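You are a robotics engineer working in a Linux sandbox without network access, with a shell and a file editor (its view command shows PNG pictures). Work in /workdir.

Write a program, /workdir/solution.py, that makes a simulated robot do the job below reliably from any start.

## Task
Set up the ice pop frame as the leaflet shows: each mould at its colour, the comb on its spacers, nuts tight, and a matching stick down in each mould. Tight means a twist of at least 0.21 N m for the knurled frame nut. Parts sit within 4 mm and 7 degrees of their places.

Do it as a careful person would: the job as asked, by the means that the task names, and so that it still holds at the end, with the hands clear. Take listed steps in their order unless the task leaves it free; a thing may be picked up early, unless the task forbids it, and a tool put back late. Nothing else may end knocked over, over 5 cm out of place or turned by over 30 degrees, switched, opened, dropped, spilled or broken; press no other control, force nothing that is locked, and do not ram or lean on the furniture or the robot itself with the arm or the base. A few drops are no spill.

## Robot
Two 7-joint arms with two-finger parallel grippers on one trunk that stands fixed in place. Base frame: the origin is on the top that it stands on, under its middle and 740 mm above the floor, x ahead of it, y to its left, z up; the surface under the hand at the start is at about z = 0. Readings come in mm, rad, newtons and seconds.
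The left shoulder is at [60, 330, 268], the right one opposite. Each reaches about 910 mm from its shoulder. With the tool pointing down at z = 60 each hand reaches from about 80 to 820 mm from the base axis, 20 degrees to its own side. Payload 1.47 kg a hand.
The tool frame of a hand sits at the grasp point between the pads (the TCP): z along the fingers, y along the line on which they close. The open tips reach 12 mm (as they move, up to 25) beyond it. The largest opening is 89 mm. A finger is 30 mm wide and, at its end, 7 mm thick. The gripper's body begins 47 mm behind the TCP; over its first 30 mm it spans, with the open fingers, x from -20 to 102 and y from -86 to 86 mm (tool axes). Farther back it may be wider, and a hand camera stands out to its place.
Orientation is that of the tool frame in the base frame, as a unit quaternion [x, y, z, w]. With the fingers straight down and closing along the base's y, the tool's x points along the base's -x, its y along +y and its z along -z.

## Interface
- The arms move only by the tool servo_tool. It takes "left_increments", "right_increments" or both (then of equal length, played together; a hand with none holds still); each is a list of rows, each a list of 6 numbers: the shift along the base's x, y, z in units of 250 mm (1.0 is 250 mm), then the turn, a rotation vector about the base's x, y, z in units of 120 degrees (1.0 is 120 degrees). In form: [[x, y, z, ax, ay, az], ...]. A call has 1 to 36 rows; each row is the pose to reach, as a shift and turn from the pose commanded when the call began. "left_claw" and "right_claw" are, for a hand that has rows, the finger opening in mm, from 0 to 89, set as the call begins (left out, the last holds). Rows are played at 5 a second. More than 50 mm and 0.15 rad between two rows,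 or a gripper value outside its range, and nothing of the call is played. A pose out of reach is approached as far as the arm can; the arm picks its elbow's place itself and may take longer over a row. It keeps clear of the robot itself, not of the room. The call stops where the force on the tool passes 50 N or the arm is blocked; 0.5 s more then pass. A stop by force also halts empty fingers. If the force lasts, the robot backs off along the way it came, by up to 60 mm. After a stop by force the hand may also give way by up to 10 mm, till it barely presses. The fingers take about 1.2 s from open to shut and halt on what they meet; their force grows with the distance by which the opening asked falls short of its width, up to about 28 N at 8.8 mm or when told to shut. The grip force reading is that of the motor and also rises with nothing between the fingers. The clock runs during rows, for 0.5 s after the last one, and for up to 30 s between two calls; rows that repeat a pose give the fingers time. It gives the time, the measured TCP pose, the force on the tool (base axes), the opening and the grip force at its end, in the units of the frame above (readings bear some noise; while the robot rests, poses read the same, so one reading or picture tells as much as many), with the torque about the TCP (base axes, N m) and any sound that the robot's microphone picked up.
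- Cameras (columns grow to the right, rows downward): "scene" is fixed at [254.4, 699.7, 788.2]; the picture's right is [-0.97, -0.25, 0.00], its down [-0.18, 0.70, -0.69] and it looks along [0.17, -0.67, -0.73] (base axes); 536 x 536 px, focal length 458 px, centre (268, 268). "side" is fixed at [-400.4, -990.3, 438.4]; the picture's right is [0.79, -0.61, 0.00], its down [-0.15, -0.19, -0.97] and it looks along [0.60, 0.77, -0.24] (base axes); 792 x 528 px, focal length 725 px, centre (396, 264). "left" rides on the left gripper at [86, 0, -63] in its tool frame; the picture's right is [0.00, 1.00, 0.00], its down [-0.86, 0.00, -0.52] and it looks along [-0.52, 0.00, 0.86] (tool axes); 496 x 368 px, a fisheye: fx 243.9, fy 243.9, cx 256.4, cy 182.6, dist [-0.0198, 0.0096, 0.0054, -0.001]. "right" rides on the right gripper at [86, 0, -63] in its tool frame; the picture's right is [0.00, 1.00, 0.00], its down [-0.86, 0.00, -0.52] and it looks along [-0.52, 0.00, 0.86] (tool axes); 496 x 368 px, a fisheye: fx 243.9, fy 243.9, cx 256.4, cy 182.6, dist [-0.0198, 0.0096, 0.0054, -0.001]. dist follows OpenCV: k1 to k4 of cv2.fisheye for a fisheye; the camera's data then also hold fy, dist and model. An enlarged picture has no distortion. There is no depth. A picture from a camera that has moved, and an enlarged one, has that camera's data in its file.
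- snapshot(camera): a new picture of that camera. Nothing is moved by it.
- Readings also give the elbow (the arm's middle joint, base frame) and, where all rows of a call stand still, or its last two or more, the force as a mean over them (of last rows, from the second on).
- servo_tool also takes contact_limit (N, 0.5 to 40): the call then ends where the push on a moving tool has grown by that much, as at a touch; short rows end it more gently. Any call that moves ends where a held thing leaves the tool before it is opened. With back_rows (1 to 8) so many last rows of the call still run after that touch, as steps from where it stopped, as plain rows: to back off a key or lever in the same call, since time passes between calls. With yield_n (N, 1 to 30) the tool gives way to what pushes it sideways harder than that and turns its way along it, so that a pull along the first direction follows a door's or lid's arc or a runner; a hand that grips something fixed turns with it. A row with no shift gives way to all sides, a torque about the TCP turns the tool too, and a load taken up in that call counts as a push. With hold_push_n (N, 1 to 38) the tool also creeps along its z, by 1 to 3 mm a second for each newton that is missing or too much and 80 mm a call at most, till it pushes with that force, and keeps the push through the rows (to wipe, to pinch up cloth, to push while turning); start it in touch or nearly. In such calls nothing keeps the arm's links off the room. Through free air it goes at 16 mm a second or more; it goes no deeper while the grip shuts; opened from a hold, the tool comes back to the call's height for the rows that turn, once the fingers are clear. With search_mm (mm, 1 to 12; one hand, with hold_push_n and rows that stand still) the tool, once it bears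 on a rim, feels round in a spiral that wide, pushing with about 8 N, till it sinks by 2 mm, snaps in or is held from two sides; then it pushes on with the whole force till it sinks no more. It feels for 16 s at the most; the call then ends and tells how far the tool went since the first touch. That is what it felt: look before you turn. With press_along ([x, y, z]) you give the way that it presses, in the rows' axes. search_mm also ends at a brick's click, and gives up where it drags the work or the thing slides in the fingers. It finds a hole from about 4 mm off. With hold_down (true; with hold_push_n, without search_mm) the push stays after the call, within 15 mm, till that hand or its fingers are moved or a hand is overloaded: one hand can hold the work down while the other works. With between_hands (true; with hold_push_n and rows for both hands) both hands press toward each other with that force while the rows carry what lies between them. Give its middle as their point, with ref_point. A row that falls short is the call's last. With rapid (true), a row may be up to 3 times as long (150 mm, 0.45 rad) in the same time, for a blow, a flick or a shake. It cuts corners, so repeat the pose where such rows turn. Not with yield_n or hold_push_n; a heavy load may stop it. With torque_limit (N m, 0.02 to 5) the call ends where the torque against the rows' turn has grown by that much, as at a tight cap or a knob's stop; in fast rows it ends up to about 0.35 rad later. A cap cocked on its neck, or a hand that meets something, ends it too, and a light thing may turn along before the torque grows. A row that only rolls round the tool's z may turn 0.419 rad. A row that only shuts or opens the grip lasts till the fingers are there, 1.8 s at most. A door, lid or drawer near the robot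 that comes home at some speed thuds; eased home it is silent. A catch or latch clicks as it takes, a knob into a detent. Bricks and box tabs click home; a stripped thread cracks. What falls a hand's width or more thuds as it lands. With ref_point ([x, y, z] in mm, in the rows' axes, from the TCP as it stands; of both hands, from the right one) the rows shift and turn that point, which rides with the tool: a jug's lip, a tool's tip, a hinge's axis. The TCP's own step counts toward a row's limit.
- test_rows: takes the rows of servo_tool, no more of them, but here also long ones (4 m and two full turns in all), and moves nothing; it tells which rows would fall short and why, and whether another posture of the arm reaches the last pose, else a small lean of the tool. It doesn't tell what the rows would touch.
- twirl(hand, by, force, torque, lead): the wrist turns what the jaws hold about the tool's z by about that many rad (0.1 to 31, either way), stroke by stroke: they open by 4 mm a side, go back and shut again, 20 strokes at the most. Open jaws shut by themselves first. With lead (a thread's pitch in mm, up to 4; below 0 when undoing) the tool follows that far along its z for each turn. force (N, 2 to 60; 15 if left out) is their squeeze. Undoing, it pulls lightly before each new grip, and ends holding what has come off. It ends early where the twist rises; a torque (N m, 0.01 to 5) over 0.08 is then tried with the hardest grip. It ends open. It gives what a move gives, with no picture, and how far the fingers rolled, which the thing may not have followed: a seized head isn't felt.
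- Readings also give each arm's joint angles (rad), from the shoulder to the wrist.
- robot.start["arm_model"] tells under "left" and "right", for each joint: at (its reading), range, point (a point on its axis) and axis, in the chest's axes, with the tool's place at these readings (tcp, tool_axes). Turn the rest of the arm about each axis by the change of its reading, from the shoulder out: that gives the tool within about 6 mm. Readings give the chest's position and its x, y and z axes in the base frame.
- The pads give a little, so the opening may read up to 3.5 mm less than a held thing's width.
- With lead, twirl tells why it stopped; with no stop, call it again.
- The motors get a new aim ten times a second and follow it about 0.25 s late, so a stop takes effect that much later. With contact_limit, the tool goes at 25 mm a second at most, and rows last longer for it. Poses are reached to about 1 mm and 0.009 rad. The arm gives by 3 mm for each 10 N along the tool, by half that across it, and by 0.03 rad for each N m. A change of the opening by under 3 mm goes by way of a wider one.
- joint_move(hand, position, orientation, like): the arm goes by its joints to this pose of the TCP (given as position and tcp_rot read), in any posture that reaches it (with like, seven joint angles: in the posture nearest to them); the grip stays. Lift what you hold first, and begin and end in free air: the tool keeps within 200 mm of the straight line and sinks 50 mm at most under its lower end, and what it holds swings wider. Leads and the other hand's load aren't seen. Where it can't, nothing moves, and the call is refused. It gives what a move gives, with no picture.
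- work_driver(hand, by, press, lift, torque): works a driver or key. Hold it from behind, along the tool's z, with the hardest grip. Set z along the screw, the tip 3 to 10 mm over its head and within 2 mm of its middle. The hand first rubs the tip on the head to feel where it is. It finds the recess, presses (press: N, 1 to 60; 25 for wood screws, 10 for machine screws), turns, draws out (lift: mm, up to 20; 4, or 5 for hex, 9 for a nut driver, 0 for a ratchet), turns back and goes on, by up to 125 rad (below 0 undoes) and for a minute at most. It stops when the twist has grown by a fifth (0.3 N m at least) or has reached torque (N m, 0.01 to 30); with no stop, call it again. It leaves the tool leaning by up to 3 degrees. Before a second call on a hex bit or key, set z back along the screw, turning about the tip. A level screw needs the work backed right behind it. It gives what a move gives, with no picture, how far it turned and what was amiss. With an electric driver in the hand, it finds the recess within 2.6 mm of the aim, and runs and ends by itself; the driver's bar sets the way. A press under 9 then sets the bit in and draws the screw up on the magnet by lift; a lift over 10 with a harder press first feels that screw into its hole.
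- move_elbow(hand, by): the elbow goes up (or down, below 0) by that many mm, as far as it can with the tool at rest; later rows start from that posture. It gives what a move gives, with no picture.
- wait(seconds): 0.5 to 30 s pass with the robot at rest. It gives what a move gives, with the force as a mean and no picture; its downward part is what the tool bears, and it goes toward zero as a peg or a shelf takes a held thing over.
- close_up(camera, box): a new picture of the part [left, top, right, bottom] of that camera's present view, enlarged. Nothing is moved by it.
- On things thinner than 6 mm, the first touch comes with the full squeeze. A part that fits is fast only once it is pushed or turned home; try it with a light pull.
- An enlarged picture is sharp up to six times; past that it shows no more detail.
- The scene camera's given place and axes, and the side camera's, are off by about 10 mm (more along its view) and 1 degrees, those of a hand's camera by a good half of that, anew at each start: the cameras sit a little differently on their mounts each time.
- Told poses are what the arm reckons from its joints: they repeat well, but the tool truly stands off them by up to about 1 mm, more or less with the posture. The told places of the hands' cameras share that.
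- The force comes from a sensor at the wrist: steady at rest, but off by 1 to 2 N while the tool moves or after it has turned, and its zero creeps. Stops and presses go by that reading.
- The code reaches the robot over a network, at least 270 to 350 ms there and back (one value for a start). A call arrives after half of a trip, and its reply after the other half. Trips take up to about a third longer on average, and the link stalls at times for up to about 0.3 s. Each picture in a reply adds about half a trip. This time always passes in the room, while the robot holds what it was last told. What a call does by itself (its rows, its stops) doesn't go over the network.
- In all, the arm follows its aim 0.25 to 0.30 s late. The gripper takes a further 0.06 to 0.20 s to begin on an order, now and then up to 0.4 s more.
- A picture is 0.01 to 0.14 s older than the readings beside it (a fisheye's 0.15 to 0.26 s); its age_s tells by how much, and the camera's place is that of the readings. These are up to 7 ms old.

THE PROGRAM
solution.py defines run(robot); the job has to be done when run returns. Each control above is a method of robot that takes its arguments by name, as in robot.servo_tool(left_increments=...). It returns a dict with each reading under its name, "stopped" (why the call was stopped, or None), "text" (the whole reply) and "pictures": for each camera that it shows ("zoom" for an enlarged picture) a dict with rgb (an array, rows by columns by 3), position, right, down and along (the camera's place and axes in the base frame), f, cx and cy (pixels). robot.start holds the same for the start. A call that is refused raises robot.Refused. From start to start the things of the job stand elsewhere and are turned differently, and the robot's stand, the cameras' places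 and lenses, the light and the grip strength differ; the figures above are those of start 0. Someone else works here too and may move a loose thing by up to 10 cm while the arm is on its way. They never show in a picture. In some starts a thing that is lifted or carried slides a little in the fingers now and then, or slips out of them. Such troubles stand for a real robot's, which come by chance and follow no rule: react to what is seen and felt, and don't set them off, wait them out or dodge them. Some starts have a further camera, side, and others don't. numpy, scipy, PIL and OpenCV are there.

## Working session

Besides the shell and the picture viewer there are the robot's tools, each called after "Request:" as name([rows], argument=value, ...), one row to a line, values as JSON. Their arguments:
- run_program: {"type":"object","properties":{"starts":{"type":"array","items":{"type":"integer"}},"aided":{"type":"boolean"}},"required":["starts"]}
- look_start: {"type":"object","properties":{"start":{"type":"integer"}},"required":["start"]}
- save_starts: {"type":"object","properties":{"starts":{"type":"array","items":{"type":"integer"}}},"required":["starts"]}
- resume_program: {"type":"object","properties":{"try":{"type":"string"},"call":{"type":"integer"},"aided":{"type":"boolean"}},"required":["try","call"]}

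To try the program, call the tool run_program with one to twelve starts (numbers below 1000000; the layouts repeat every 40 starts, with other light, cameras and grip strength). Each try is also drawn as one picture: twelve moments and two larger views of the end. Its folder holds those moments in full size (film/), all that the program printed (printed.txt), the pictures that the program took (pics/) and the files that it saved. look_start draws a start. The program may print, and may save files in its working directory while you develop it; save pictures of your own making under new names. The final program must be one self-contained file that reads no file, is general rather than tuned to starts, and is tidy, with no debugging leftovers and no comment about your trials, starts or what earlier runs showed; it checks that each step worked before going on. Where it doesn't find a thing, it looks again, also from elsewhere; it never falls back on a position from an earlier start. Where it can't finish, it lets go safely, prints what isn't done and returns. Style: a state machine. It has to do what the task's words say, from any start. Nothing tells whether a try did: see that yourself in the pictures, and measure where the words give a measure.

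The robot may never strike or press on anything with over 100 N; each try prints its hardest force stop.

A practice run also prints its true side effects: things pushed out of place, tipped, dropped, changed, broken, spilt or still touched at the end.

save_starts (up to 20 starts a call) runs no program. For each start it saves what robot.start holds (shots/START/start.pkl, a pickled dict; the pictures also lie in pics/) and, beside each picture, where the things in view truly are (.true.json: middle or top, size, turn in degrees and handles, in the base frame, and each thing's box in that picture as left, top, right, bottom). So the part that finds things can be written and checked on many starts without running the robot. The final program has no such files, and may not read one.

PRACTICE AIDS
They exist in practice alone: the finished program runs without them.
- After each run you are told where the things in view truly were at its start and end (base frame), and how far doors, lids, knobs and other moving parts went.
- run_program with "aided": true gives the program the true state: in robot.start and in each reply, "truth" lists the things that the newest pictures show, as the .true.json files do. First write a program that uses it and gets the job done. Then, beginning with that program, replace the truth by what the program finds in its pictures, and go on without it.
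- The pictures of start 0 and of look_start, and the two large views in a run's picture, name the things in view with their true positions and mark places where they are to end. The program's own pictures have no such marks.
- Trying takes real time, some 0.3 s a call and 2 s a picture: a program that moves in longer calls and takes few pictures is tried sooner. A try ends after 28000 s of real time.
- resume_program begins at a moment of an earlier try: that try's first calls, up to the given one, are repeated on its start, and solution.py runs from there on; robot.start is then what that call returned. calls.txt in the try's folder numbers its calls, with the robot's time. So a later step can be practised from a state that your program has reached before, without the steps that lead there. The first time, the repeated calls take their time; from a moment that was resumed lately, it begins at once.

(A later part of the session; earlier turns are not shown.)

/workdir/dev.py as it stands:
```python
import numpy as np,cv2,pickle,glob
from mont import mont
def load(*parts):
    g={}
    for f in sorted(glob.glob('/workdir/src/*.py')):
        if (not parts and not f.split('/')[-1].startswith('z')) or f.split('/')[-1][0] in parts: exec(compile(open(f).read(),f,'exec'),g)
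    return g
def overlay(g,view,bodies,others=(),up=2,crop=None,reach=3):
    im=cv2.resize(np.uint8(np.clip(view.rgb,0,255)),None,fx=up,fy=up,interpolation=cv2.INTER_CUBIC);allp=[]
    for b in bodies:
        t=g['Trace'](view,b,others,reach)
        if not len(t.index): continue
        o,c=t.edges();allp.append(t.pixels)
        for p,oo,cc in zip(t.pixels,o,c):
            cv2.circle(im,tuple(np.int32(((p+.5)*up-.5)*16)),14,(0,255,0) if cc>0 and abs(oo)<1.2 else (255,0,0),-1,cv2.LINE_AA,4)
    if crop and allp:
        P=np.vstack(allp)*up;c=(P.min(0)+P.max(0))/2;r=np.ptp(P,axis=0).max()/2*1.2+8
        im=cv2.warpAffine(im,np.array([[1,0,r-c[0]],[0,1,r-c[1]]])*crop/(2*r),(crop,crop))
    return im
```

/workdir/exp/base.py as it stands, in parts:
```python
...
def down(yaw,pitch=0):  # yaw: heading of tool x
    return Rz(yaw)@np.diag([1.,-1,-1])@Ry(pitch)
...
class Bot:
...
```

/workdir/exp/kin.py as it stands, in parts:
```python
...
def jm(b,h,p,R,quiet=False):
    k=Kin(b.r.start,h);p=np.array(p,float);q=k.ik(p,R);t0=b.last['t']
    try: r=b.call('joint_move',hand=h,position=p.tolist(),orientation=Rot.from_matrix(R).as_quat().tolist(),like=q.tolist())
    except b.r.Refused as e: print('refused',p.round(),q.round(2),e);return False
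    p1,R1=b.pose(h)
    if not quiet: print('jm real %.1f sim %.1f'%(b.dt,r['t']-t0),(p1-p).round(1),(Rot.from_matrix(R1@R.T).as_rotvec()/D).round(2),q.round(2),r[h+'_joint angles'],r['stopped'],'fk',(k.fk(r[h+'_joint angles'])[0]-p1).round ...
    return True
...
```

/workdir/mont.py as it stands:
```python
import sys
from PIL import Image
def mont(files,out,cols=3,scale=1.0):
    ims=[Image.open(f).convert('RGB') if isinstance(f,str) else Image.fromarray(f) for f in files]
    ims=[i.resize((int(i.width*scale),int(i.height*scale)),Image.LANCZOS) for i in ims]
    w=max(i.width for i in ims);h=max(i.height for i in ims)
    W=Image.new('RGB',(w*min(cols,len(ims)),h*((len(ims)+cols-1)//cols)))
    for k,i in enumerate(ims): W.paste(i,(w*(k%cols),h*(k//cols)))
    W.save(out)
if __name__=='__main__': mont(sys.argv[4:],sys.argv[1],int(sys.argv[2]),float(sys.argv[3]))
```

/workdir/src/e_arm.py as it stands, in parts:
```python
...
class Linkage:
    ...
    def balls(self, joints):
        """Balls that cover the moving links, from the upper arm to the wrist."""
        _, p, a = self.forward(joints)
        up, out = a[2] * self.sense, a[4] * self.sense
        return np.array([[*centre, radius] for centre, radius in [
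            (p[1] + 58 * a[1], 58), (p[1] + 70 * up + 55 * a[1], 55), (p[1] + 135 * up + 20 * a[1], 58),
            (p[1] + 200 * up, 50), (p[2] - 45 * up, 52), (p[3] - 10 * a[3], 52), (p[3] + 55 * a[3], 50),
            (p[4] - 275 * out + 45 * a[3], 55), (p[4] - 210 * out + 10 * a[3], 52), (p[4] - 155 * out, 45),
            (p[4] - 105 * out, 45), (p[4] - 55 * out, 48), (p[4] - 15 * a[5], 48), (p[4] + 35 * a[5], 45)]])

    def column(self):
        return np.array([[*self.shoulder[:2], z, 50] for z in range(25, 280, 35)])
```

View /workdir/start0/pics/000_scene.png

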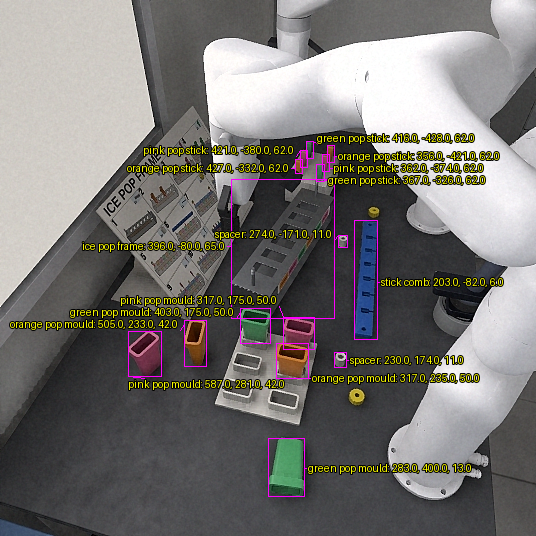

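View /workdir/start0/pics/000_side.png

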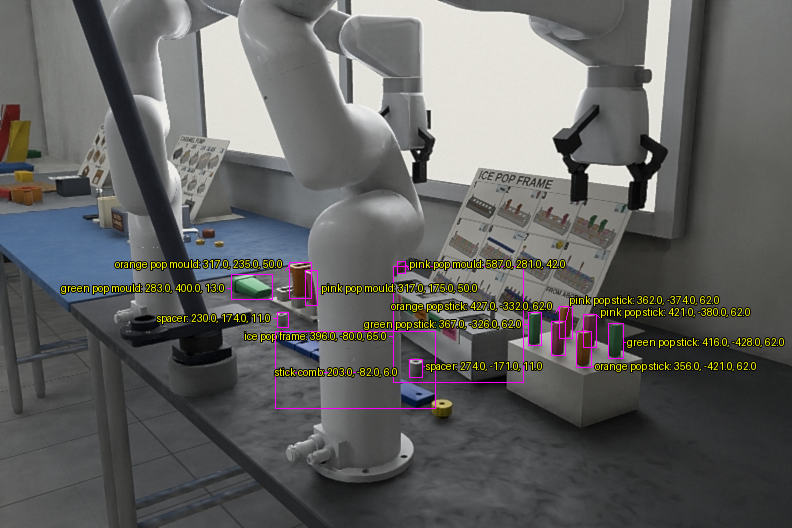

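View /workdir/v/lay0.png

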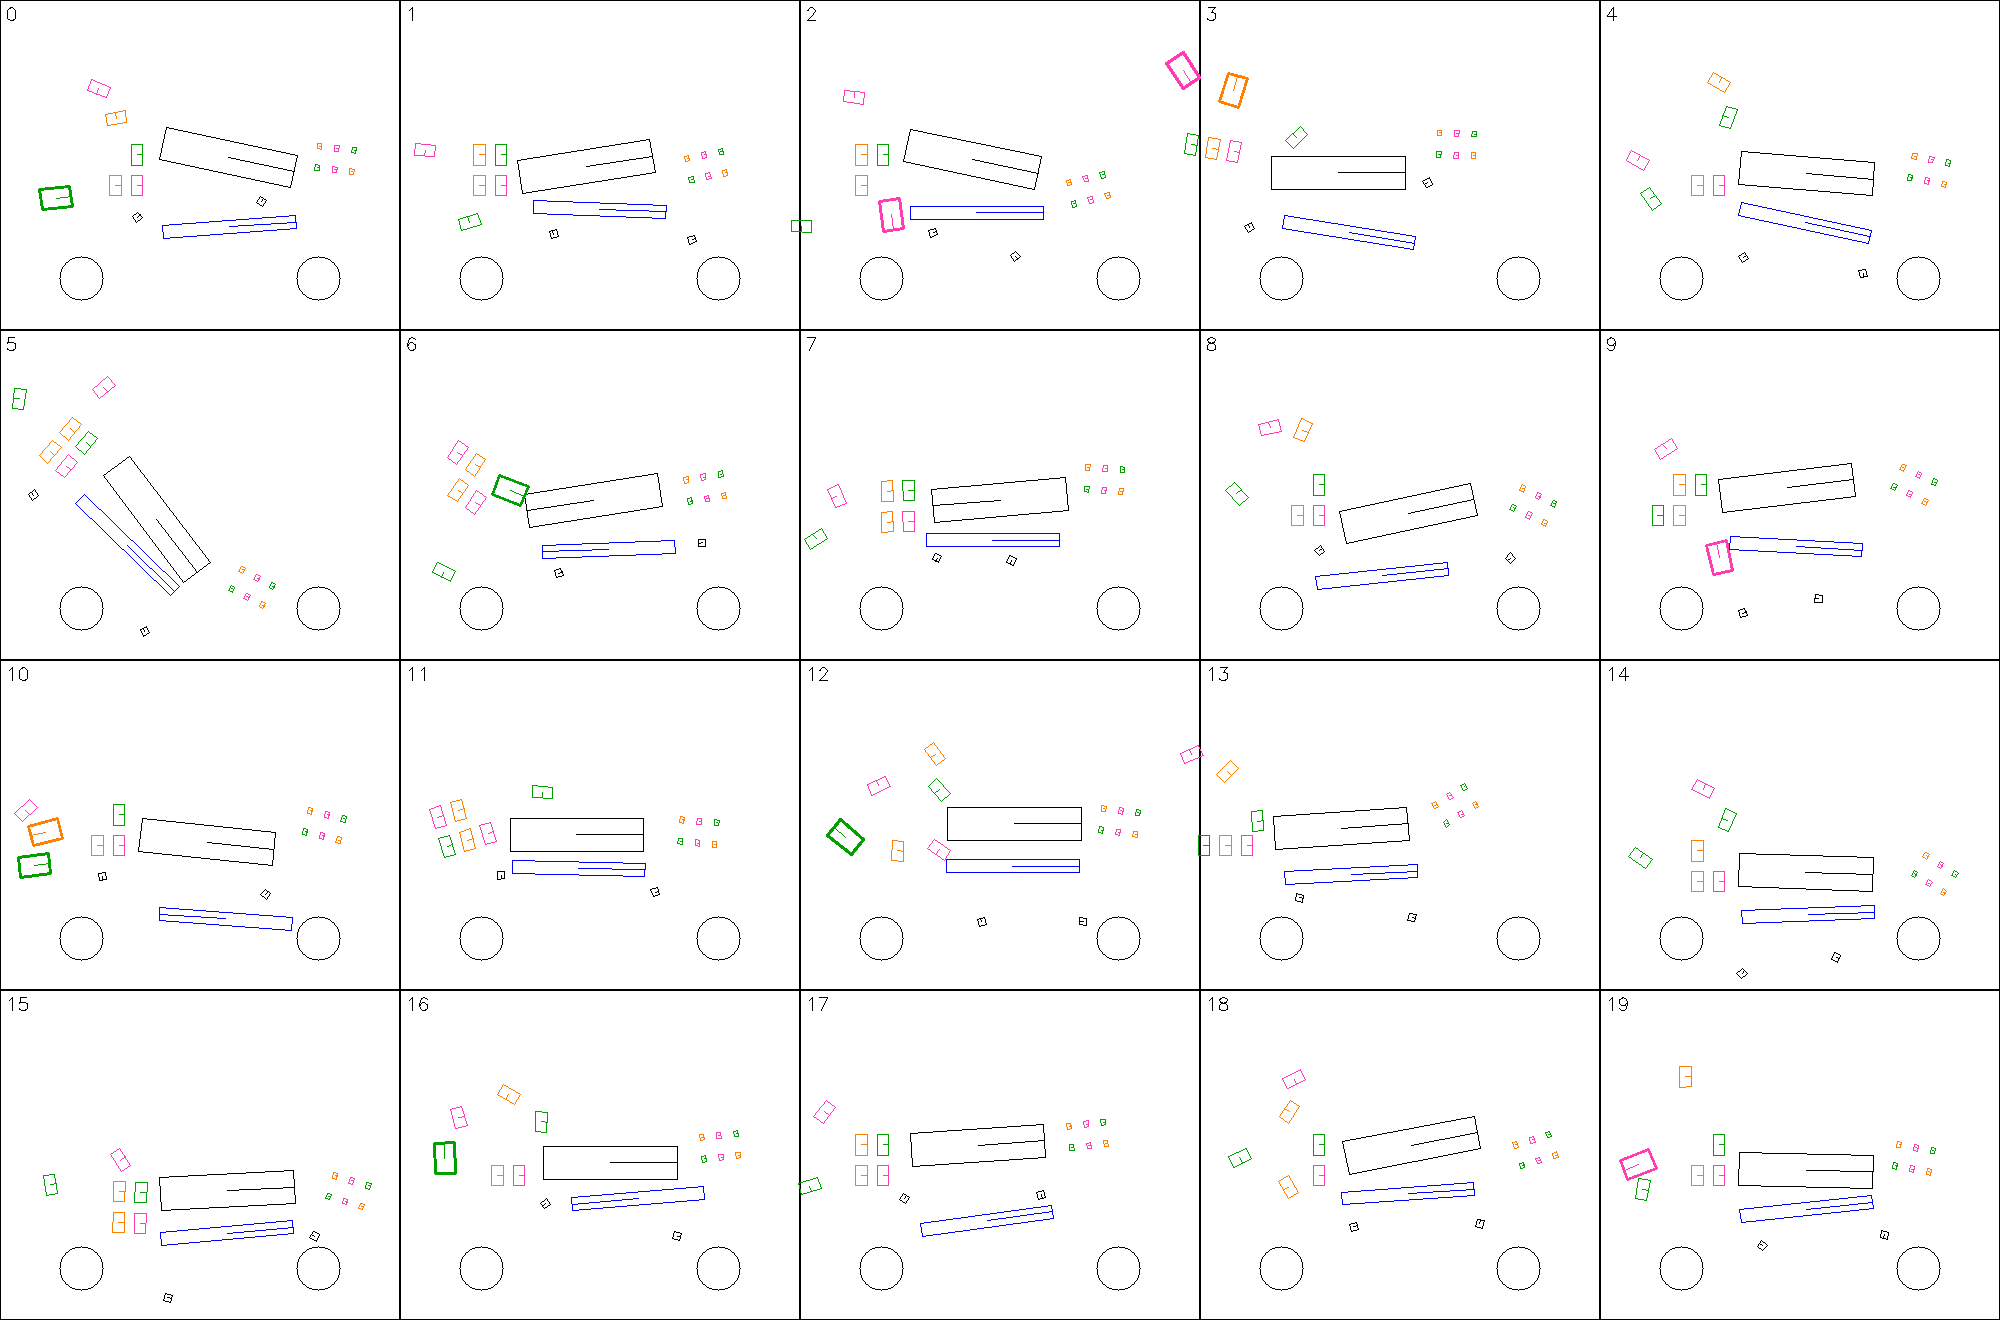

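View /workdir/v/lay1.png

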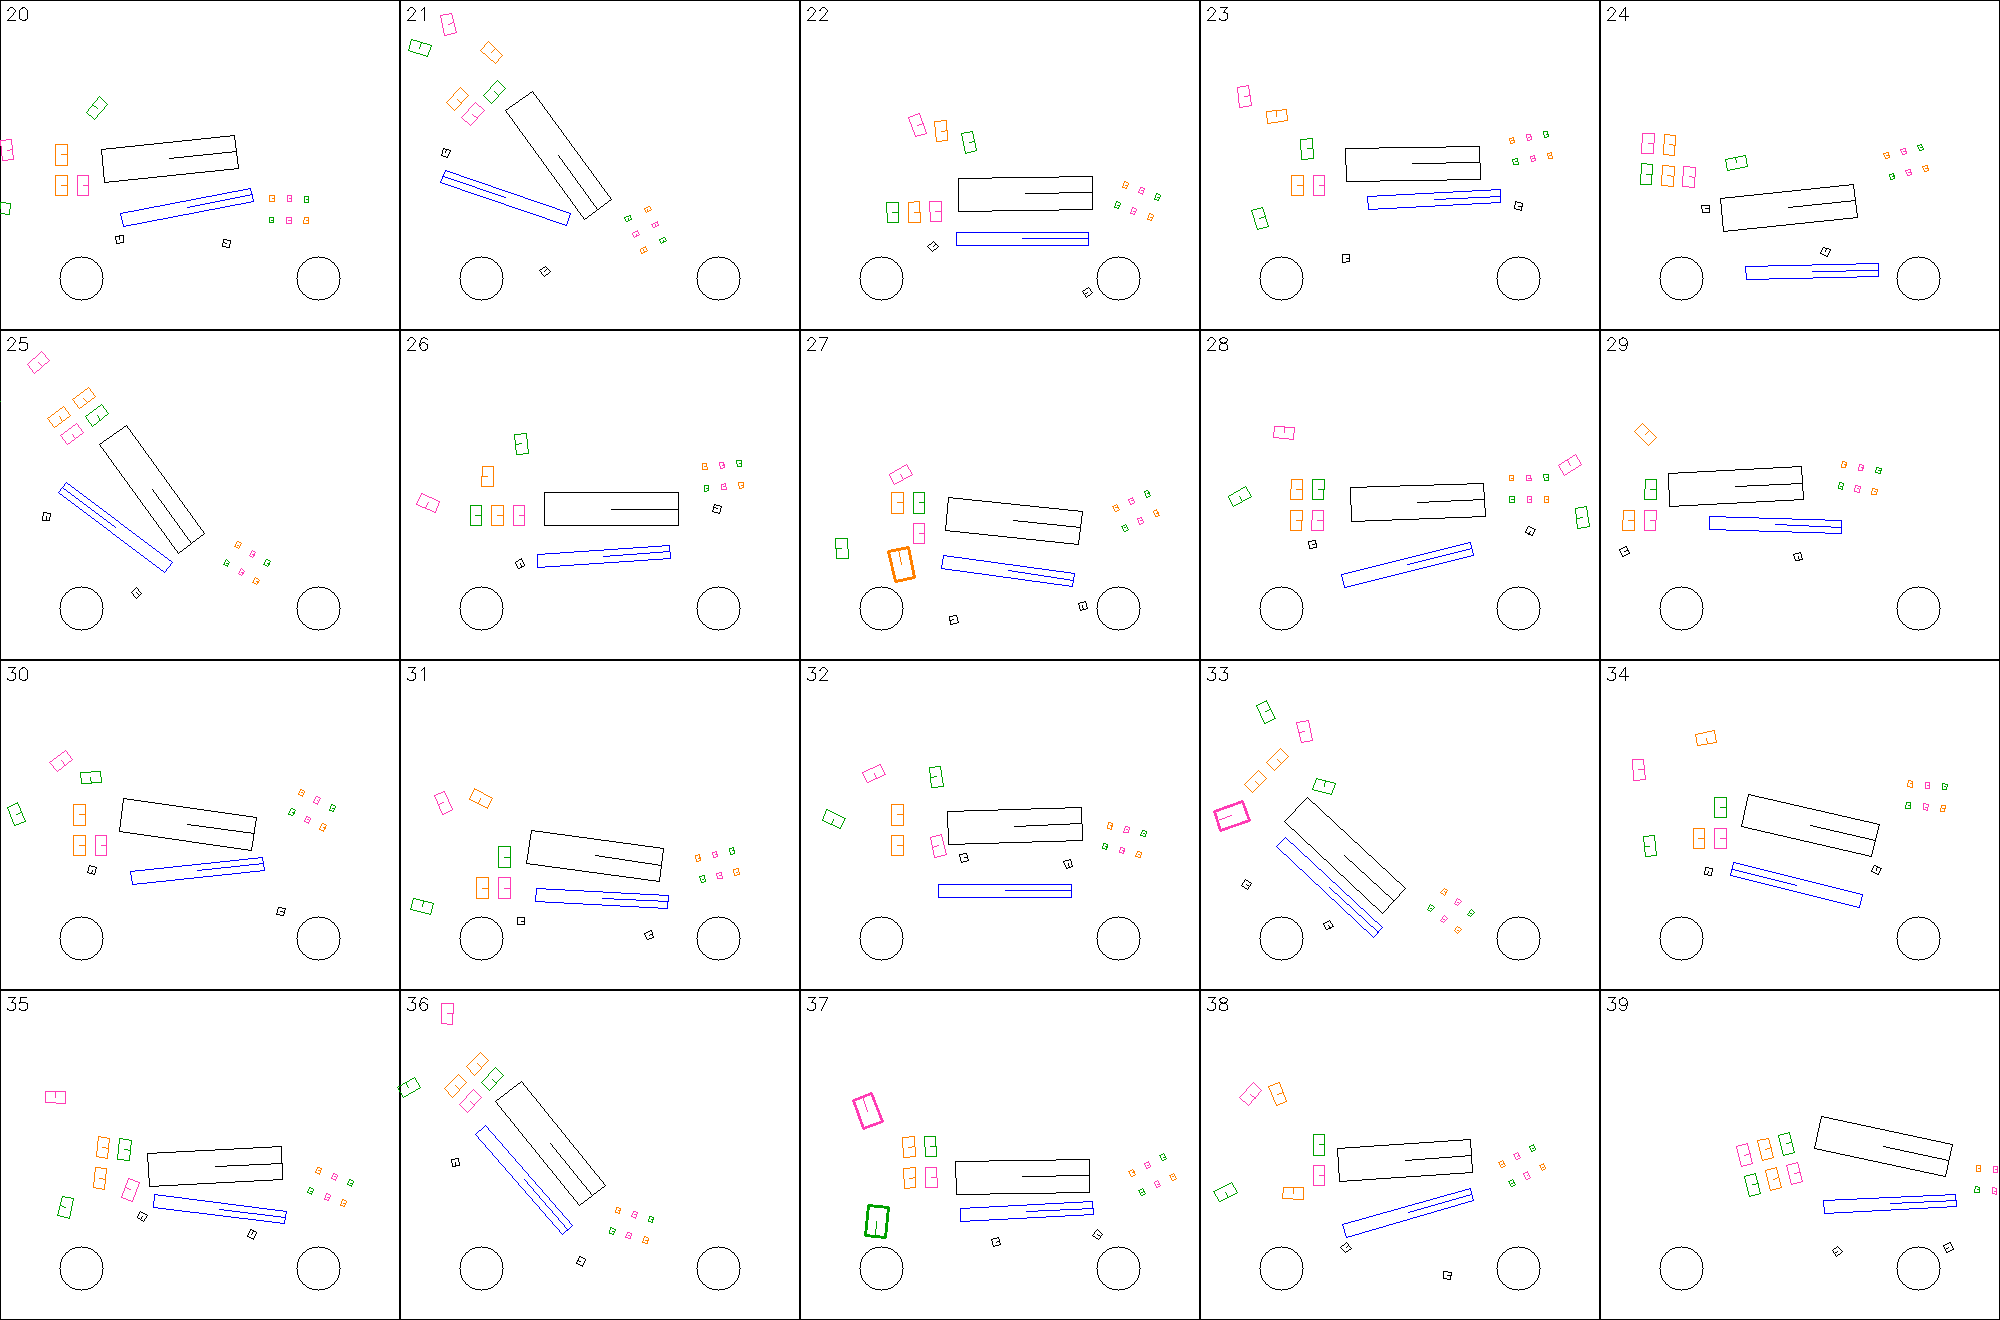

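```bash
cd /workdir && cat solution.py && cat exp/kin.py && cat d5.py && ls runs/008_start0/pics && python3 -c "
import pickle
from mont import mont
L=pickle.load(open('runs/008_start0/log.pkl','rb'))
print([ (p['tag'],p.get('hand')) for p in L])
mont([p['rgb'] for p in L if p['tag'] in('first','survey')],'v/a.png',4,0.8)
"
```

```text
import numpy as np, pickle, time, os
from scipy.spatial.transform import Rotation as Rot
def Rz(a): return Rot.from_rotvec([0,0,a]).as_matrix()
def Ry(a): return Rot.from_rotvec([0,a,0]).as_matrix()
def Rx(a): return Rot.from_rotvec([a,0,0]).as_matrix()
D=np.pi/180
def down(yaw,pitch=0):  # yaw: heading of tool x
    return Rz(yaw)@np.diag([1.,-1,-1])@Ry(pitch)
CAM=np.array([86,0,-63.]); AL=np.array([-.5166,0,.8563])
class Bot:
    def __init__(s,robot): s.r=robot; s.last=dict(robot.start); s.log=[]
    def call(s,name,**k):
        t=time.time(); r=getattr(s.r,name)(**k); s.dt=time.time()-t
        s.last.update({a:b for a,b in r.items()}); return r
    def pose(s,h): return np.array(s.last[h+'_position']),Rot.from_quat(s.last[h+'_tcp_rot']).as_matrix()
    def go(s,h,p=None,R=None,claw=None,step=45,hold=0,quiet=False,**k):
        p0,R0=s.pose(h); p=p0 if p is None else np.array(p,float); R=R0 if R is None else R
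        w=Rot.from_matrix(R@R0.T).as_rotvec(); n=int(max(1,np.ceil(np.linalg.norm(p-p0)/step),np.ceil(np.linalg.norm(w)/.14)))
        rows=[list(map(float,np.r_[(p-p0)/250,w/(120*D)]*min(1,(i+1)/n))) for i in range(n+hold)]
        a={h+'_increments':rows}
        if claw is not None: a[h+'_claw']=claw
        t0=s.last['t'];r=s.call('servo_tool',**a,**k); p1,R1=s.pose(h)
        if not quiet: print(h,'n',n,'real %.1f sim %.1f'%(s.dt,r['t']-t0),'err',(p1-p).round(1),(Rot.from_matrix(R1@R.T).as_rotvec()/D).round(2),'q',r[h+'_joint angles'],r['stopped'],list(r.get('pictures',{})))
        return r
    def look(s,h,target,dist,yaw,pitch=0,**k):
        R=down(yaw*D,pitch*D); p=np.array(target)-R@(CAM+AL*dist); return s.go(h,p,R,**k)
    def pic(s,h,box=None,tag=''):
        r=s.call('snapshot',camera=h) if box is None else s.call('close_up',camera=h,box=box)
        P=dict(r['pictures'][h if box is None else 'zoom']); P['hand']=h;P['tag']=tag;P['box']=box
        P['read']={a:b for a,b in s.last.items() if a not in('pictures','arm_model')}
        s.log.append(P); return r
    def save(s): pickle.dump(s.log,open('log.pkl','wb'))
def skew(a): return np.array([[0,-a[2],a[1]],[a[2],0,-a[0]],[-a[1],a[0],0]])
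class Kin:
    def __init__(s,start,h):
        m=start['arm_model'][h]; c=np.array(start['chest position']); s.at=np.array(m['at']); s.rng=np.array(m['range'])
        s.P=np.array(m['point'])+c; s.A=np.array(m['axis']); s.A/=np.linalg.norm(s.A,axis=1)[:,None]; s.tcp=np.array(m['tcp'])+c
        s.R0=Rot.from_matrix(np.array(m['tool_axes']).T).as_matrix(); s.K=[skew(a) for a in s.A]; s.sg=s.A[0,2]
    def fk(s,q):
        R=np.eye(3);t=np.zeros(3);P=[];A=[]
        for i in range(7):
            p=R@s.P[i]+t;P.append(p);A.append(R@s.A[i]);d=q[i]-s.at[i];K=s.K[i]
            R=R@(np.eye(3)+np.sin(d)*K+(1-np.cos(d))*K@K);t=p-R@s.P[i]
        return R@s.tcp+t,R@s.R0,np.array(P),np.array(A)
    def ik(s,p,R,q=None,w=np.array([1,1,0,1,1,1,1.])):
        if q is None:
            az=np.arctan2(*(p-s.P[0])[1::-1]); q=np.array([az*s.sg,0,0,1.3,0,1.3,0]); R1=s.fk(q)[1]; E=R1.T@R; q[6]=s.sg*np.arctan2(E[1,0]-E[0,1],E[0,0]+E[1,1])
        q=np.array(q,float)
        for it in range(60):
            p1,R1,P,A=s.fk(q);e=np.r_[(p-p1)/300,Rot.from_matrix(R@R1.T).as_rotvec()]
            if np.abs(e).max()<1e-4: break
            J=np.r_[np.cross(A,p1-P).T/300,A.T]*w;d=w*(J.T@np.linalg.solve(J@J.T+1e-3*np.eye(6),e));q+=d*min(1,.4/np.abs(d).max())
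        return q
def jm(b,h,p,R,quiet=False):
    k=Kin(b.r.start,h);p=np.array(p,float);q=k.ik(p,R);t0=b.last['t']
    try: r=b.call('joint_move',hand=h,position=p.tolist(),orientation=Rot.from_matrix(R).as_quat().tolist(),like=q.tolist())
    except b.r.Refused as e: print('refused',p.round(),q.round(2),e);return False
    p1,R1=b.pose(h)
    if not quiet: print('jm real %.1f sim %.1f'%(b.dt,r['t']-t0),(p1-p).round(1),(Rot.from_matrix(R1@R.T).as_rotvec()/D).round(2),q.round(2),r[h+'_joint angles'],r['stopped'],'fk',(k.fk(r[h+'_joint angles'])[0]-p1).round(1))
    return True
def jlook(b,h,target,dist,yaw,pitch,**k):
    R=down(yaw*D,pitch*D); return jm(b,h,np.array(target)-R@(CAM+AL*dist),R,**k)
def zbox(z,c=(256.4,182.6)):
    a=np.arctan(248/(244*z))*244
    c=np.clip(c,a,[496-a,368-a]); return [int(c[0]-a),int(c[1]-a),int(c[0]+a),int(c[1]+a)]
import cv2
def rays(P,uv):
    x=(np.array(uv,float)+.5-[P['cx'],P['cy']])/P['f']
    if 'dist' in P:
        r=np.linalg.norm(x);t=r
        for i in range(8): t=r/(1+sum(k*t**(2*j+2) for j,k in enumerate(P['dist'])))
        x=x/r*np.tan(t)
    return P['right']*x[0]+P['down']*x[1]+P['along']
def pix(b,h,X):
    p,R=b.pose(h);c=R.T@(np.array(X)-p)-CAM;v=np.array([c[1],c@[-.8563,0,-.5166],c@AL]);r=np.hypot(*v[:2]);t=np.arctan2(r,v[2]);t*=1-.0198*t*t+.0096*t**4
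    return np.array([256.4,182.6])+243.9*t*v[:2]/r
def yellow(b,h,near,z):
    b.pic(h,zbox(2.5,pix(b,h,[*near,z])),'nut');P=b.log[-1];H=cv2.cvtColor(P['rgb'],cv2.COLOR_RGB2HSV);m=(H[...,0]>22)&(H[...,0]<35)&(H[...,1]>120)
    v,u=np.nonzero(m);d=rays(P,[u.mean(),v.mean()]);return P['position']+d*(z-P['position'][2])/d[2]
def intool(b,h,x):
    p,R=b.pose(h);return p+R@np.array(x,float)
def zoomat(b,h,X,z,tag): return b.pic(h,zbox(z,pix(b,h,X)),tag)
def run(robot):
    b=Bot(robot); L,R='left','right';W=[60,0,452,345]
    try:
        b.log.append({'tag':'start','start':robot.start})
        for h in(L,R):
            p=b.pose(h)[0];b.go(h,[p[0],p[1],400],down(180*D,25*D),quiet=True);b.pic(h,W,'first')
        jm(b,R,[250,-150,420],down(45*D,15*D),quiet=True);b.pic(R,W,'survey')
        for az in(-35,-5,25):
            jm(b,L,[60+400*np.cos(az*D),330+400*np.sin(az*D),400],down(az*D,20*D),quiet=True);b.pic(L,W,'survey')
        jm(b,R,[290,0,400],down(55*D,20*D),quiet=True);b.pic(R,W,'survey')
        if robot.start['left_position'][0]==454.1:
            jm(b,R,[200,-520,330],down(0*D),quiet=True)
            for tag,T,dist,z,ang in(('leaflet',[600,-80,130],400,1.6,((180,-10),(140,10),(200,20))),('rack',[360,235,10],330,2.5,((0,31),(90,0),(-20,0))),('nut',[190,255,10],200,6,((-45,31),(0,0),(-20,-35)))):
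                for yaw,pitch in ang:
                    if jlook(b,L,T,dist,yaw,pitch,quiet=True): b.pic(L,zbox(z),tag)
    finally: b.save()
def skew(a): return np.array([[0,-a[2],a[1]],[a[2],0,-a[0]],[-a[1],a[0],0]])
class Kin:
    def __init__(s,start,h):
        m=start['arm_model'][h]; c=np.array(start['chest position']); s.at=np.array(m['at']); s.rng=np.array(m['range'])
        s.P=np.array(m['point'])+c; s.A=np.array(m['axis']); s.A/=np.linalg.norm(s.A,axis=1)[:,None]; s.tcp=np.array(m['tcp'])+c
        s.R0=Rot.from_matrix(np.array(m['tool_axes']).T).as_matrix(); s.K=[skew(a) for a in s.A]; s.sg=s.A[0,2]
    def fk(s,q):
        R=np.eye(3);t=np.zeros(3);P=[];A=[]
        for i in range(7):
            p=R@s.P[i]+t;P.append(p);A.append(R@s.A[i]);d=q[i]-s.at[i];K=s.K[i]
            R=R@(np.eye(3)+np.sin(d)*K+(1-np.cos(d))*K@K);t=p-R@s.P[i]
        return R@s.tcp+t,R@s.R0,np.array(P),np.array(A)
    def ik(s,p,R,q=None,w=np.array([1,1,0,1,1,1,1.])):
        if q is None:
            az=np.arctan2(*(p-s.P[0])[1::-1]); q=np.array([az*s.sg,0,0,1.3,0,1.3,0]); R1=s.fk(q)[1]; E=R1.T@R; q[6]=s.sg*np.arctan2(E[1,0]-E[0,1],E[0,0]+E[1,1])
        q=np.array(q,float)
        for it in range(60):
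            p1,R1,P,A=s.fk(q);e=np.r_[(p-p1)/300,Rot.from_matrix(R@R1.T).as_rotvec()]
            if np.abs(e).max()<1e-4: break
            J=np.r_[np.cross(A,p1-P).T/300,A.T]*w;d=w*(J.T@np.linalg.solve(J@J.T+1e-3*np.eye(6),e));q+=d*min(1,.4/np.abs(d).max())
        return q
def jm(b,h,p,R,quiet=False):
    k=Kin(b.r.start,h);p=np.array(p,float);q=k.ik(p,R);t0=b.last['t']
    try: r=b.call('joint_move',hand=h,position=p.tolist(),orientation=Rot.from_matrix(R).as_quat().tolist(),like=q.tolist())
    except b.r.Refused as e: print('refused',p.round(),q.round(2),e);return False
    p1,R1=b.pose(h)
    if not quiet: print('jm real %.1f sim %.1f'%(b.dt,r['t']-t0),(p1-p).round(1),(Rot.from_matrix(R1@R.T).as_rotvec()/D).round(2),q.round(2),r[h+'_joint angles'],r['stopped'],'fk',(k.fk(r[h+'_joint angles'])[0]-p1).round(1))
    return True
def jlook(b,h,target,dist,yaw,pitch,**k):
    R=down(yaw*D,pitch*D); return jm(b,h,np.array(target)-R@(CAM+AL*dist),R,**k)
def zbox(z,c=(256.4,182.6)):
    a=np.arctan(248/(244*z))*244
    c=np.clip(c,a,[496-a,368-a]); return [int(c[0]-a),int(c[1]-a),int(c[0]+a),int(c[1]+a)]
import cv2
def rays(P,uv):
    x=(np.array(uv,float)+.5-[P['cx'],P['cy']])/P['f']
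    if 'dist' in P:
        r=np.linalg.norm(x);t=r
        for i in range(8): t=r/(1+sum(k*t**(2*j+2) for j,k in enumerate(P['dist'])))
        x=x/r*np.tan(t)
    return P['right']*x[0]+P['down']*x[1]+P['along']
def pix(b,h,X):
    p,R=b.pose(h);c=R.T@(np.array(X)-p)-CAM;v=np.array([c[1],c@[-.8563,0,-.5166],c@AL]);r=np.hypot(*v[:2]);t=np.arctan2(r,v[2]);t*=1-.0198*t*t+.0096*t**4
    return np.array([256.4,182.6])+243.9*t*v[:2]/r
def yellow(b,h,near,z):
    b.pic(h,zbox(2.5,pix(b,h,[*near,z])),'nut');P=b.log[-1];H=cv2.cvtColor(P['rgb'],cv2.COLOR_RGB2HSV);m=(H[...,0]>22)&(H[...,0]<35)&(H[...,1]>120)
    v,u=np.nonzero(m);d=rays(P,[u.mean(),v.mean()]);return P['position']+d*(z-P['position'][2])/d[2]
def intool(b,h,x):
    p,R=b.pose(h);return p+R@np.array(x,float)
def zoomat(b,h,X,z,tag): return b.pic(h,zbox(z,pix(b,h,X)),tag)
from dev import *
g=load('a','b','c','e');globals().update(g)
out=[]
for s,c in((0,'side'),(39,'scene'),(26,'scene'),(1,'scene'),(3,'scene'),(21,'side')):
    d=pickle.load(open(f'shots/{s}/start.pkl','rb'));v=View(d['pictures'][c],Mount());im=d['pictures'][c]['rgb'].copy();m=np.zeros(im.shape[:2],np.uint8)
    for h in HANDS:
        L=Linkage(d['arm_model'][h],shift(d['chest position']));q=np.array(d[h+'_joint angles'])
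        B=np.vstack([L.balls(q),L.column(),move_balls(L.forward(q)[0],hand_balls(89))]);m=np.zeros(im.shape[:2],np.uint8)
        if h=='left': B=np.vstack([B,[[-10,0,30,55],[-30,0,80,50],[-90,0,90,35]],[[-30-.1*z,0,z,25] for z in range(120,800,40)]])
        S=unit(np.random.randn(300,3))
        for b in B:
            if apply(inverse(v.pose),b[:3])[2]>b[3]+30: cv2.fillConvexPoly(m,cv2.convexHull(np.int32(v.project(b[:3]+S*b[3]))),1)
        cv2.drawContours(im,cv2.findContours(m,cv2.RETR_LIST,1)[0],-1,(255,0,0) if h=='left' else (0,0,255),1)
    out.append(im[:,:536])
mont(out,'v/a.png',3,.9)
000_left.json
000_left.png
000_right.json
000_right.png
000_scene.json
000_scene.png
000_side.json
000_side.png
002_zoom.json
002_zoom.png
005_zoom.json
005_zoom.png
008_zoom.json
008_zoom.png
010_zoom.json
010_zoom.png
013_zoom.json
013_zoom.png
015_zoom.json
015_zoom.png
017_zoom.json
017_zoom.png
022_zoom.json
022_zoom.png
027_zoom.json
027_zoom.png
029_zoom.json
029_zoom.png
032_zoom.json
032_zoom.png
035_zoom.json
035_zoom.png
038_zoom.json
038_zoom.png
[('start', None), ('first', 'left'), ('first', 'right'), ('survey', 'right'), ('survey', 'left'), ('survey', 'left'), ('survey', 'left'), ('survey', 'right'), ('leaflet', 'left'), ('rack', 'left'), ('rack', 'left'), ('rack', 'left'), ('nut', 'left'), ('nut', 'left')]
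```

View /workdir/v/a.png

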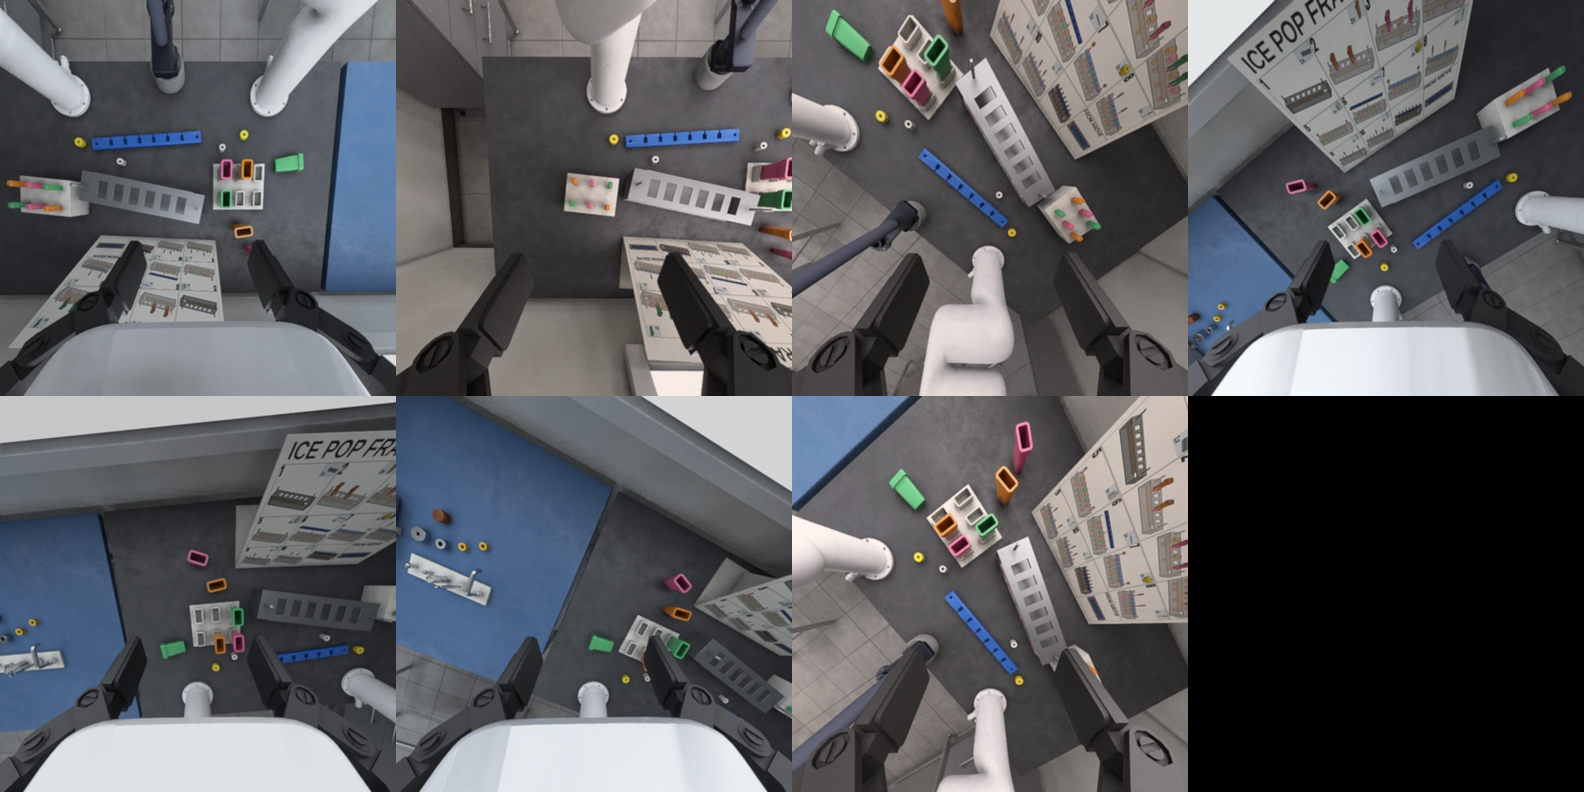

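```bash
cd /workdir && python3 -c "
import pickle,numpy as np
d=pickle.load(open('shots/0/start.pkl','rb'))
for h in ('left','right'):
    m=d['arm_model'][h]
    for k in m: print(h,k,np.round(m[k],3).tolist())
print(d.keys())
"; grep -h "jm real" runs/00*/printed.txt | head -12; ls runs/008_start0/film; head -8 runs/008_start0/calls.txt | cut -c1-200
cat exp/base.py exp/kin.py > solution.py; cat >> solution.py <<'E'
def run(robot):
    b=Bot(robot); L,R='left','right'
    print(robot.test_rows(left_increments=[[0,0,.1,0,0,0]]))
    jm(b,L,[230,480,330],down(-60*D,0*D))
E
```

```text
left at [0.498, -0.052, 0.049, 1.965, 0.002, 1.229, -2.596]
left range [[-3.054, 3.054], [-2.025, 2.059], [-3.054, 3.054], [-0.052, 3.159], [-3.054, 3.054], [-1.658, 3.107], [-3.054, 3.054]]
left point [[60.0, 330.0, 0.0], [60.0, 330.0, 0.0], [46.7, 337.2, 292.6], [91.5, 310.0, 295.4], [389.2, 128.6, 253.4], [389.2, 128.6, 253.4], [454.1, 89.2, 156.4]]
left axis [[0.0, 0.0, -1.0], [0.478, 0.878, 0.0], [0.046, -0.025, -0.999], [0.52, 0.854, 0.002], [-0.805, 0.49, 0.336], [0.52, 0.854, 0.0], [0.0, -0.0, 1.0]]
jm real 5.9 sim 6.8 [ 0.   0.2 -0.3] [-0.08  0.08  0.08] [-0.94 -0.84  0.    2.42  0.    1.56 -2.51] [-0.859, -0.843, -0.045, 2.423, -0.037, 1.562, -2.461] None fk [-0.4  0.2 -0.5]
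jm real 2.0 sim 2.5 [-0.1  0.2 -0.4] [-0.24 -0.08  0.16] [ 0.23 -0.44  0.    2.26 -0.    1.32 -1.34] [0.222, -0.445, 0.005, 2.264, 0.005, 1.319, -1.342] None fk [ 0.1  0.5 -0.2]
jm real 2.9 sim 3.0 [ 0.1 -0.1  0.4] [-0.02 -0.23  0.07] [ 0.97  0.    0.    1.9  -0.    1.23 -2.38] [0.855, 0.002, 0.12, 1.906, -0.002, 1.232, -2.375] None fk [ 0.2  0.2 -0.4]
jm real 1.9 sim 2.3 [ 0.7  1.4 -0.5] [0.18 0.16 0.33] [ 0.74  0.18  0.    1.69  0.36  1.31 -1.72] [0.717, 0.176, 0.016, 1.691, 0.358, 1.312, -1.716] None fk [ 0.4  0.2 -0. ]
jm real 3.0 sim 3.0 [0.3 0.1 0.4] [-0.1   0.15 -0.1 ] [ 0.86  0.05  0.    1.89  0.14  0.97 -0.52] [0.831, 0.045, 0.023, 1.895, 0.141, 0.969, -0.524] None fk [0.1 0.8 0.2]
jm real 3.5 sim 4.3 [ 0.  -0.2  0.1] [ 0.07  0.32 -0.14] [ 1.07 -0.17  0.    2.21 -0.57  0.81  1.2 ] [0.991, -0.169, 0.075, 2.21, -0.545, 0.808, 1.18] None fk [0.6 0.4 0. ]
jm real 1.9 sim 2.4 [-0.3  0.   0.3] [-0.13 -0.15  0.11] [ 0.89  0.19  0.    1.65 -0.17  1.37  1.98] [0.873, 0.187, 0.024, 1.649, -0.171, 1.37, 1.986] None fk [ 0.5  0.1 -0.4]
jm real 3.4 sim 3.4 [ 0.2  0.3 -0.8] [ 0.    0.34 -0.23] [-0.39 -0.16  0.    2.45 -0.    0.85 -0.39] [-0.391, -0.152, -0.003, 2.447, -0.003, 0.85, -0.394] None fk [0.2 0.2 0.3]
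jm real 2.6 sim 3.2 [-0.4 -0.1  0.4] [-0.13 -0.08  0.14] [-0.47 -0.46  0.    2.65  0.89  1.6   0.82] [-0.483, -0.464, 0.016, 2.651, 0.887, 1.606, 0.812] None fk [-0.4  0.5 -0.5]
jm real 5.8 sim 4.8 [ 0.4 -0.2  0.1] [-0.11  0.   -0.11] [ 0.79 -0.33  0.    2.08 -0.    1.39  0.79] [0.723, -0.33, 0.052, 2.08, 0.017, 1.389, 0.768] None fk [-0.1  0.3  0.3]
jm real 2.2 sim 2.8 [0.4 0.1 0.1] [-0.2  -0.07 -0.04] [-0.53 -0.58  0.    2.35  0.92  1.91  1.12] [-0.538, -0.583, 0.01, 2.344, 0.918, 1.913, 1.117] None fk [-0.1  0.2 -0.2]
jm real 3.8 sim 4.9 [ 0.   0.5 -0.6] [ 0.11 -0.23  0.11] [ 0.79 -0.33  0.    2.08 -0.    1.39  0.79] [0.745, -0.332, 0.035, 2.084, 0.007, 1.388, 0.778] None fk [-0.   0.4  0.3]
00_0s.png
01_5s.png
02_11s.png
03_11s.png
04_19s.png
05_24s.png
06_32s.png
07_38s.png
08_44s.png
09_44s.png
10_50s.png
11_51s.png
1 1.5 s servo_tool
2 1.9 s close_up
3 5.4 s servo_tool
4 5.8 s close_up
5 11.2 s joint_move
6 11.5 s close_up
7 15.7 s joint_move
8 16.1 s close_upTraceback (most recent call last):
  File "<string>", line 6, in <module>
    for k in m: print(h,k,np.round(m[k],3).tolist())
                          ~~~~~~~~^^^^^^^^
    return _wrapfunc(a, 'round', decimals=decimals, out=out)
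    return _wrapit(obj, method, *args, **kwds)
    result = getattr(arr, method)(*args, **kwds)
numpy._core._exceptions._UFuncOutputCastingError: Cannot cast ufunc 'multiply' output from dtype('float64') to dtype('bool') with casting rule 'same_kind'
```

Request:
run_program(starts=[0])

```text
start 0: the program ran to its end; ended at 3 s after 2 calls; force stops 0; side effects: none; picture: runs/009_start0/film.png
truly, at the start (base frame, mm): ice pop frame middle [396.0, -80.0, 65.0], turned -102.0 degrees; orange pop mould middle [505.0, 233.0, 42.0], turned 9.0 degrees; pink pop mould middle [317.0, 175.0, 50.0], turned -90.0 degrees; green pop mould middle [283.0, 400.0, 13.0], turned -83.0 degrees; orange pop mould middle [317.0, 235.0, 50.0], turned -90.0 degrees; green pop mould middle [403.0, 175.0, 50.0], turned -90.0 degrees; pink pop mould middle [587.0, 281.0, 42.0], turned 158.0 degrees; orange pop stick middle [356.0, -421.0, 62.0], turned -96.0 degrees; pink pop stick middle [421.0, -380.0, 62.0], turned -96.0 degrees; green pop stick middle [416.0, -428.0, 62.0], turned -96.0 degrees; orange pop stick middle [427.0, -332.0, 62.0], turned -96.0 degrees; green pop stick middle [367.0, -326.0, 62.0], turned -96.0 degrees; pink pop stick middle [362.0, -374.0, 62.0], turned -96.0 degrees; stick comb middle [203.0, -82.0, 6.0], turned -86.0 degrees; spacer middle [230.0, 174.0, 11.0], turned -50.0 degrees; spacer middle [274.0, -171.0, 11.0], turned -34.0 degrees
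truly, at the end (base frame, mm): ice pop frame middle [396.0, -80.0, 65.0], turned -102.0 degrees; orange pop mould middle [505.0, 233.0, 42.0], turned 9.0 degrees; pink pop mould middle [317.0, 175.0, 50.0], turned -90.0 degrees; green pop mould middle [283.0, 400.0, 13.0], turned -83.0 degrees; orange pop mould middle [317.0, 235.0, 50.0], turned -90.0 degrees; green pop mould middle [403.0, 175.0, 50.0], turned -90.0 degrees; pink pop mould middle [587.0, 281.0, 42.0], turned 158.0 degrees; orange pop stick middle [356.0, -421.0, 62.0], turned -96.0 degrees; pink pop stick middle [421.0, -380.0, 62.0], turned -96.0 degrees; green pop stick middle [416.0, -428.0, 62.0], turned -96.0 degrees; orange pop stick middle [427.0, -332.0, 62.0], turned -96.0 degrees; green pop stick middle [367.0, -326.0, 62.0], turned -96.0 degrees; pink pop stick middle [362.0, -374.0, 62.0], turned -96.0 degrees; stick comb middle [203.0, -82.0, 6.0], turned -86.0 degrees; spacer middle [230.0, 174.0, 11.0], turned -50.0 degrees; spacer middle [274.0, -171.0, 11.0], turned -34.0 degrees
{'stopped': None, 'text': 'every row is in reach', 'every row is in reach': '', 'pictures': {}}
jm real 2.1 sim 2.8 [-0.5  0.2 -0.7] [ 0.1  -0.06 -0.16] [-0.72 -0.87  0.    2.44 -0.    1.58 -1.77] [-0.667, -0.878, -0.035, 2.44, -0.028, 1.578, -1.738] None fk [-0.3  0.6 -0.3]
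```

```bash
cd /workdir && python3 -c "
import pickle,numpy as np
d=pickle.load(open('shots/0/start.pkl','rb'))
m=d['arm_model']['right']
for k in m: print(k,m[k])
"
python3 - <<'E'
import re
s=open('src/e_arm.py').read()
i=s.index('        return np.array([[*centre, radius]');j=s.index('    def column')
s=s[:i]+'''        return np.array([[*centre, radius] for centre, radius in [
            (p[1] - 55 * a[1], 58), (p[1] + 70 * up - 50 * a[1], 55), (p[1] + 135 * up - 20 * a[1], 58),
            (p[1] + 200 * up, 50), (p[2] - 45 * up, 52), (p[3] + 10 * a[3], 52), (p[3] - 55 * a[3], 50),
            (p[4] - 275 * out - 45 * a[3], 55), (p[4] - 210 * out - 10 * a[3], 52), (p[4] - 155 * out, 45),
            (p[4] - 105 * out, 45), (p[4] - 55 * out, 48), (p[4] + 15 * a[5], 48), (p[4] - 35 * a[5], 45)]])

'''+s[j:]
open('src/e_arm.py','w').write(s)
E
sed -i "s/for s,c in(.*):/for s,c in((0,'side'),(39,'scene'),(26,'scene'),(1,'scene'),(3,'scene'),(21,'side'),(0,'scene'),(8,'side'),(9,'side')):/; s/3,.9)/3,1)/" d5.py && python3 d5.py
```

```text
at [-1.03603, -0.38572, 0.81542, 2.13227, 0.2906, 1.29329, 2.80405]
range [[-3.05433, 3.05433], [-2.02458, 2.05949], [-3.05433, 3.05433], [-0.05236, 3.15905], [-3.05433, 3.05433], [-1.65806, 3.10669], [-3.05433, 3.05433]]
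point [[60.0, -330.0, 0.0], [60.0, -330.0, 0.0], [3.8, -235.2, 271.5], [53.7, -244.4, 285.1], [390.7, -340.3, 262.3], [390.7, -340.3, 262.3], [462.3, -365.5, 165.2]]
axis [[0.0, 0.0, 1.0], [0.8604, 0.5096, 0.0], [-0.1917, 0.3237, 0.9265], [0.2461, 0.9297, -0.2739], [0.9063, -0.3209, -0.275], [0.3342, 0.9425, 0.0016], [-0.0005, 0.0019, -1.0]]
slides [False, False, False, False, False, False, False]
tcp [462.3, -365.2, 15.4]
tool_axes [[-1.0, 0.0031, 0.0005], [0.0031, 1.0, 0.0019], [-0.0005, 0.0019, -1.0]]
```

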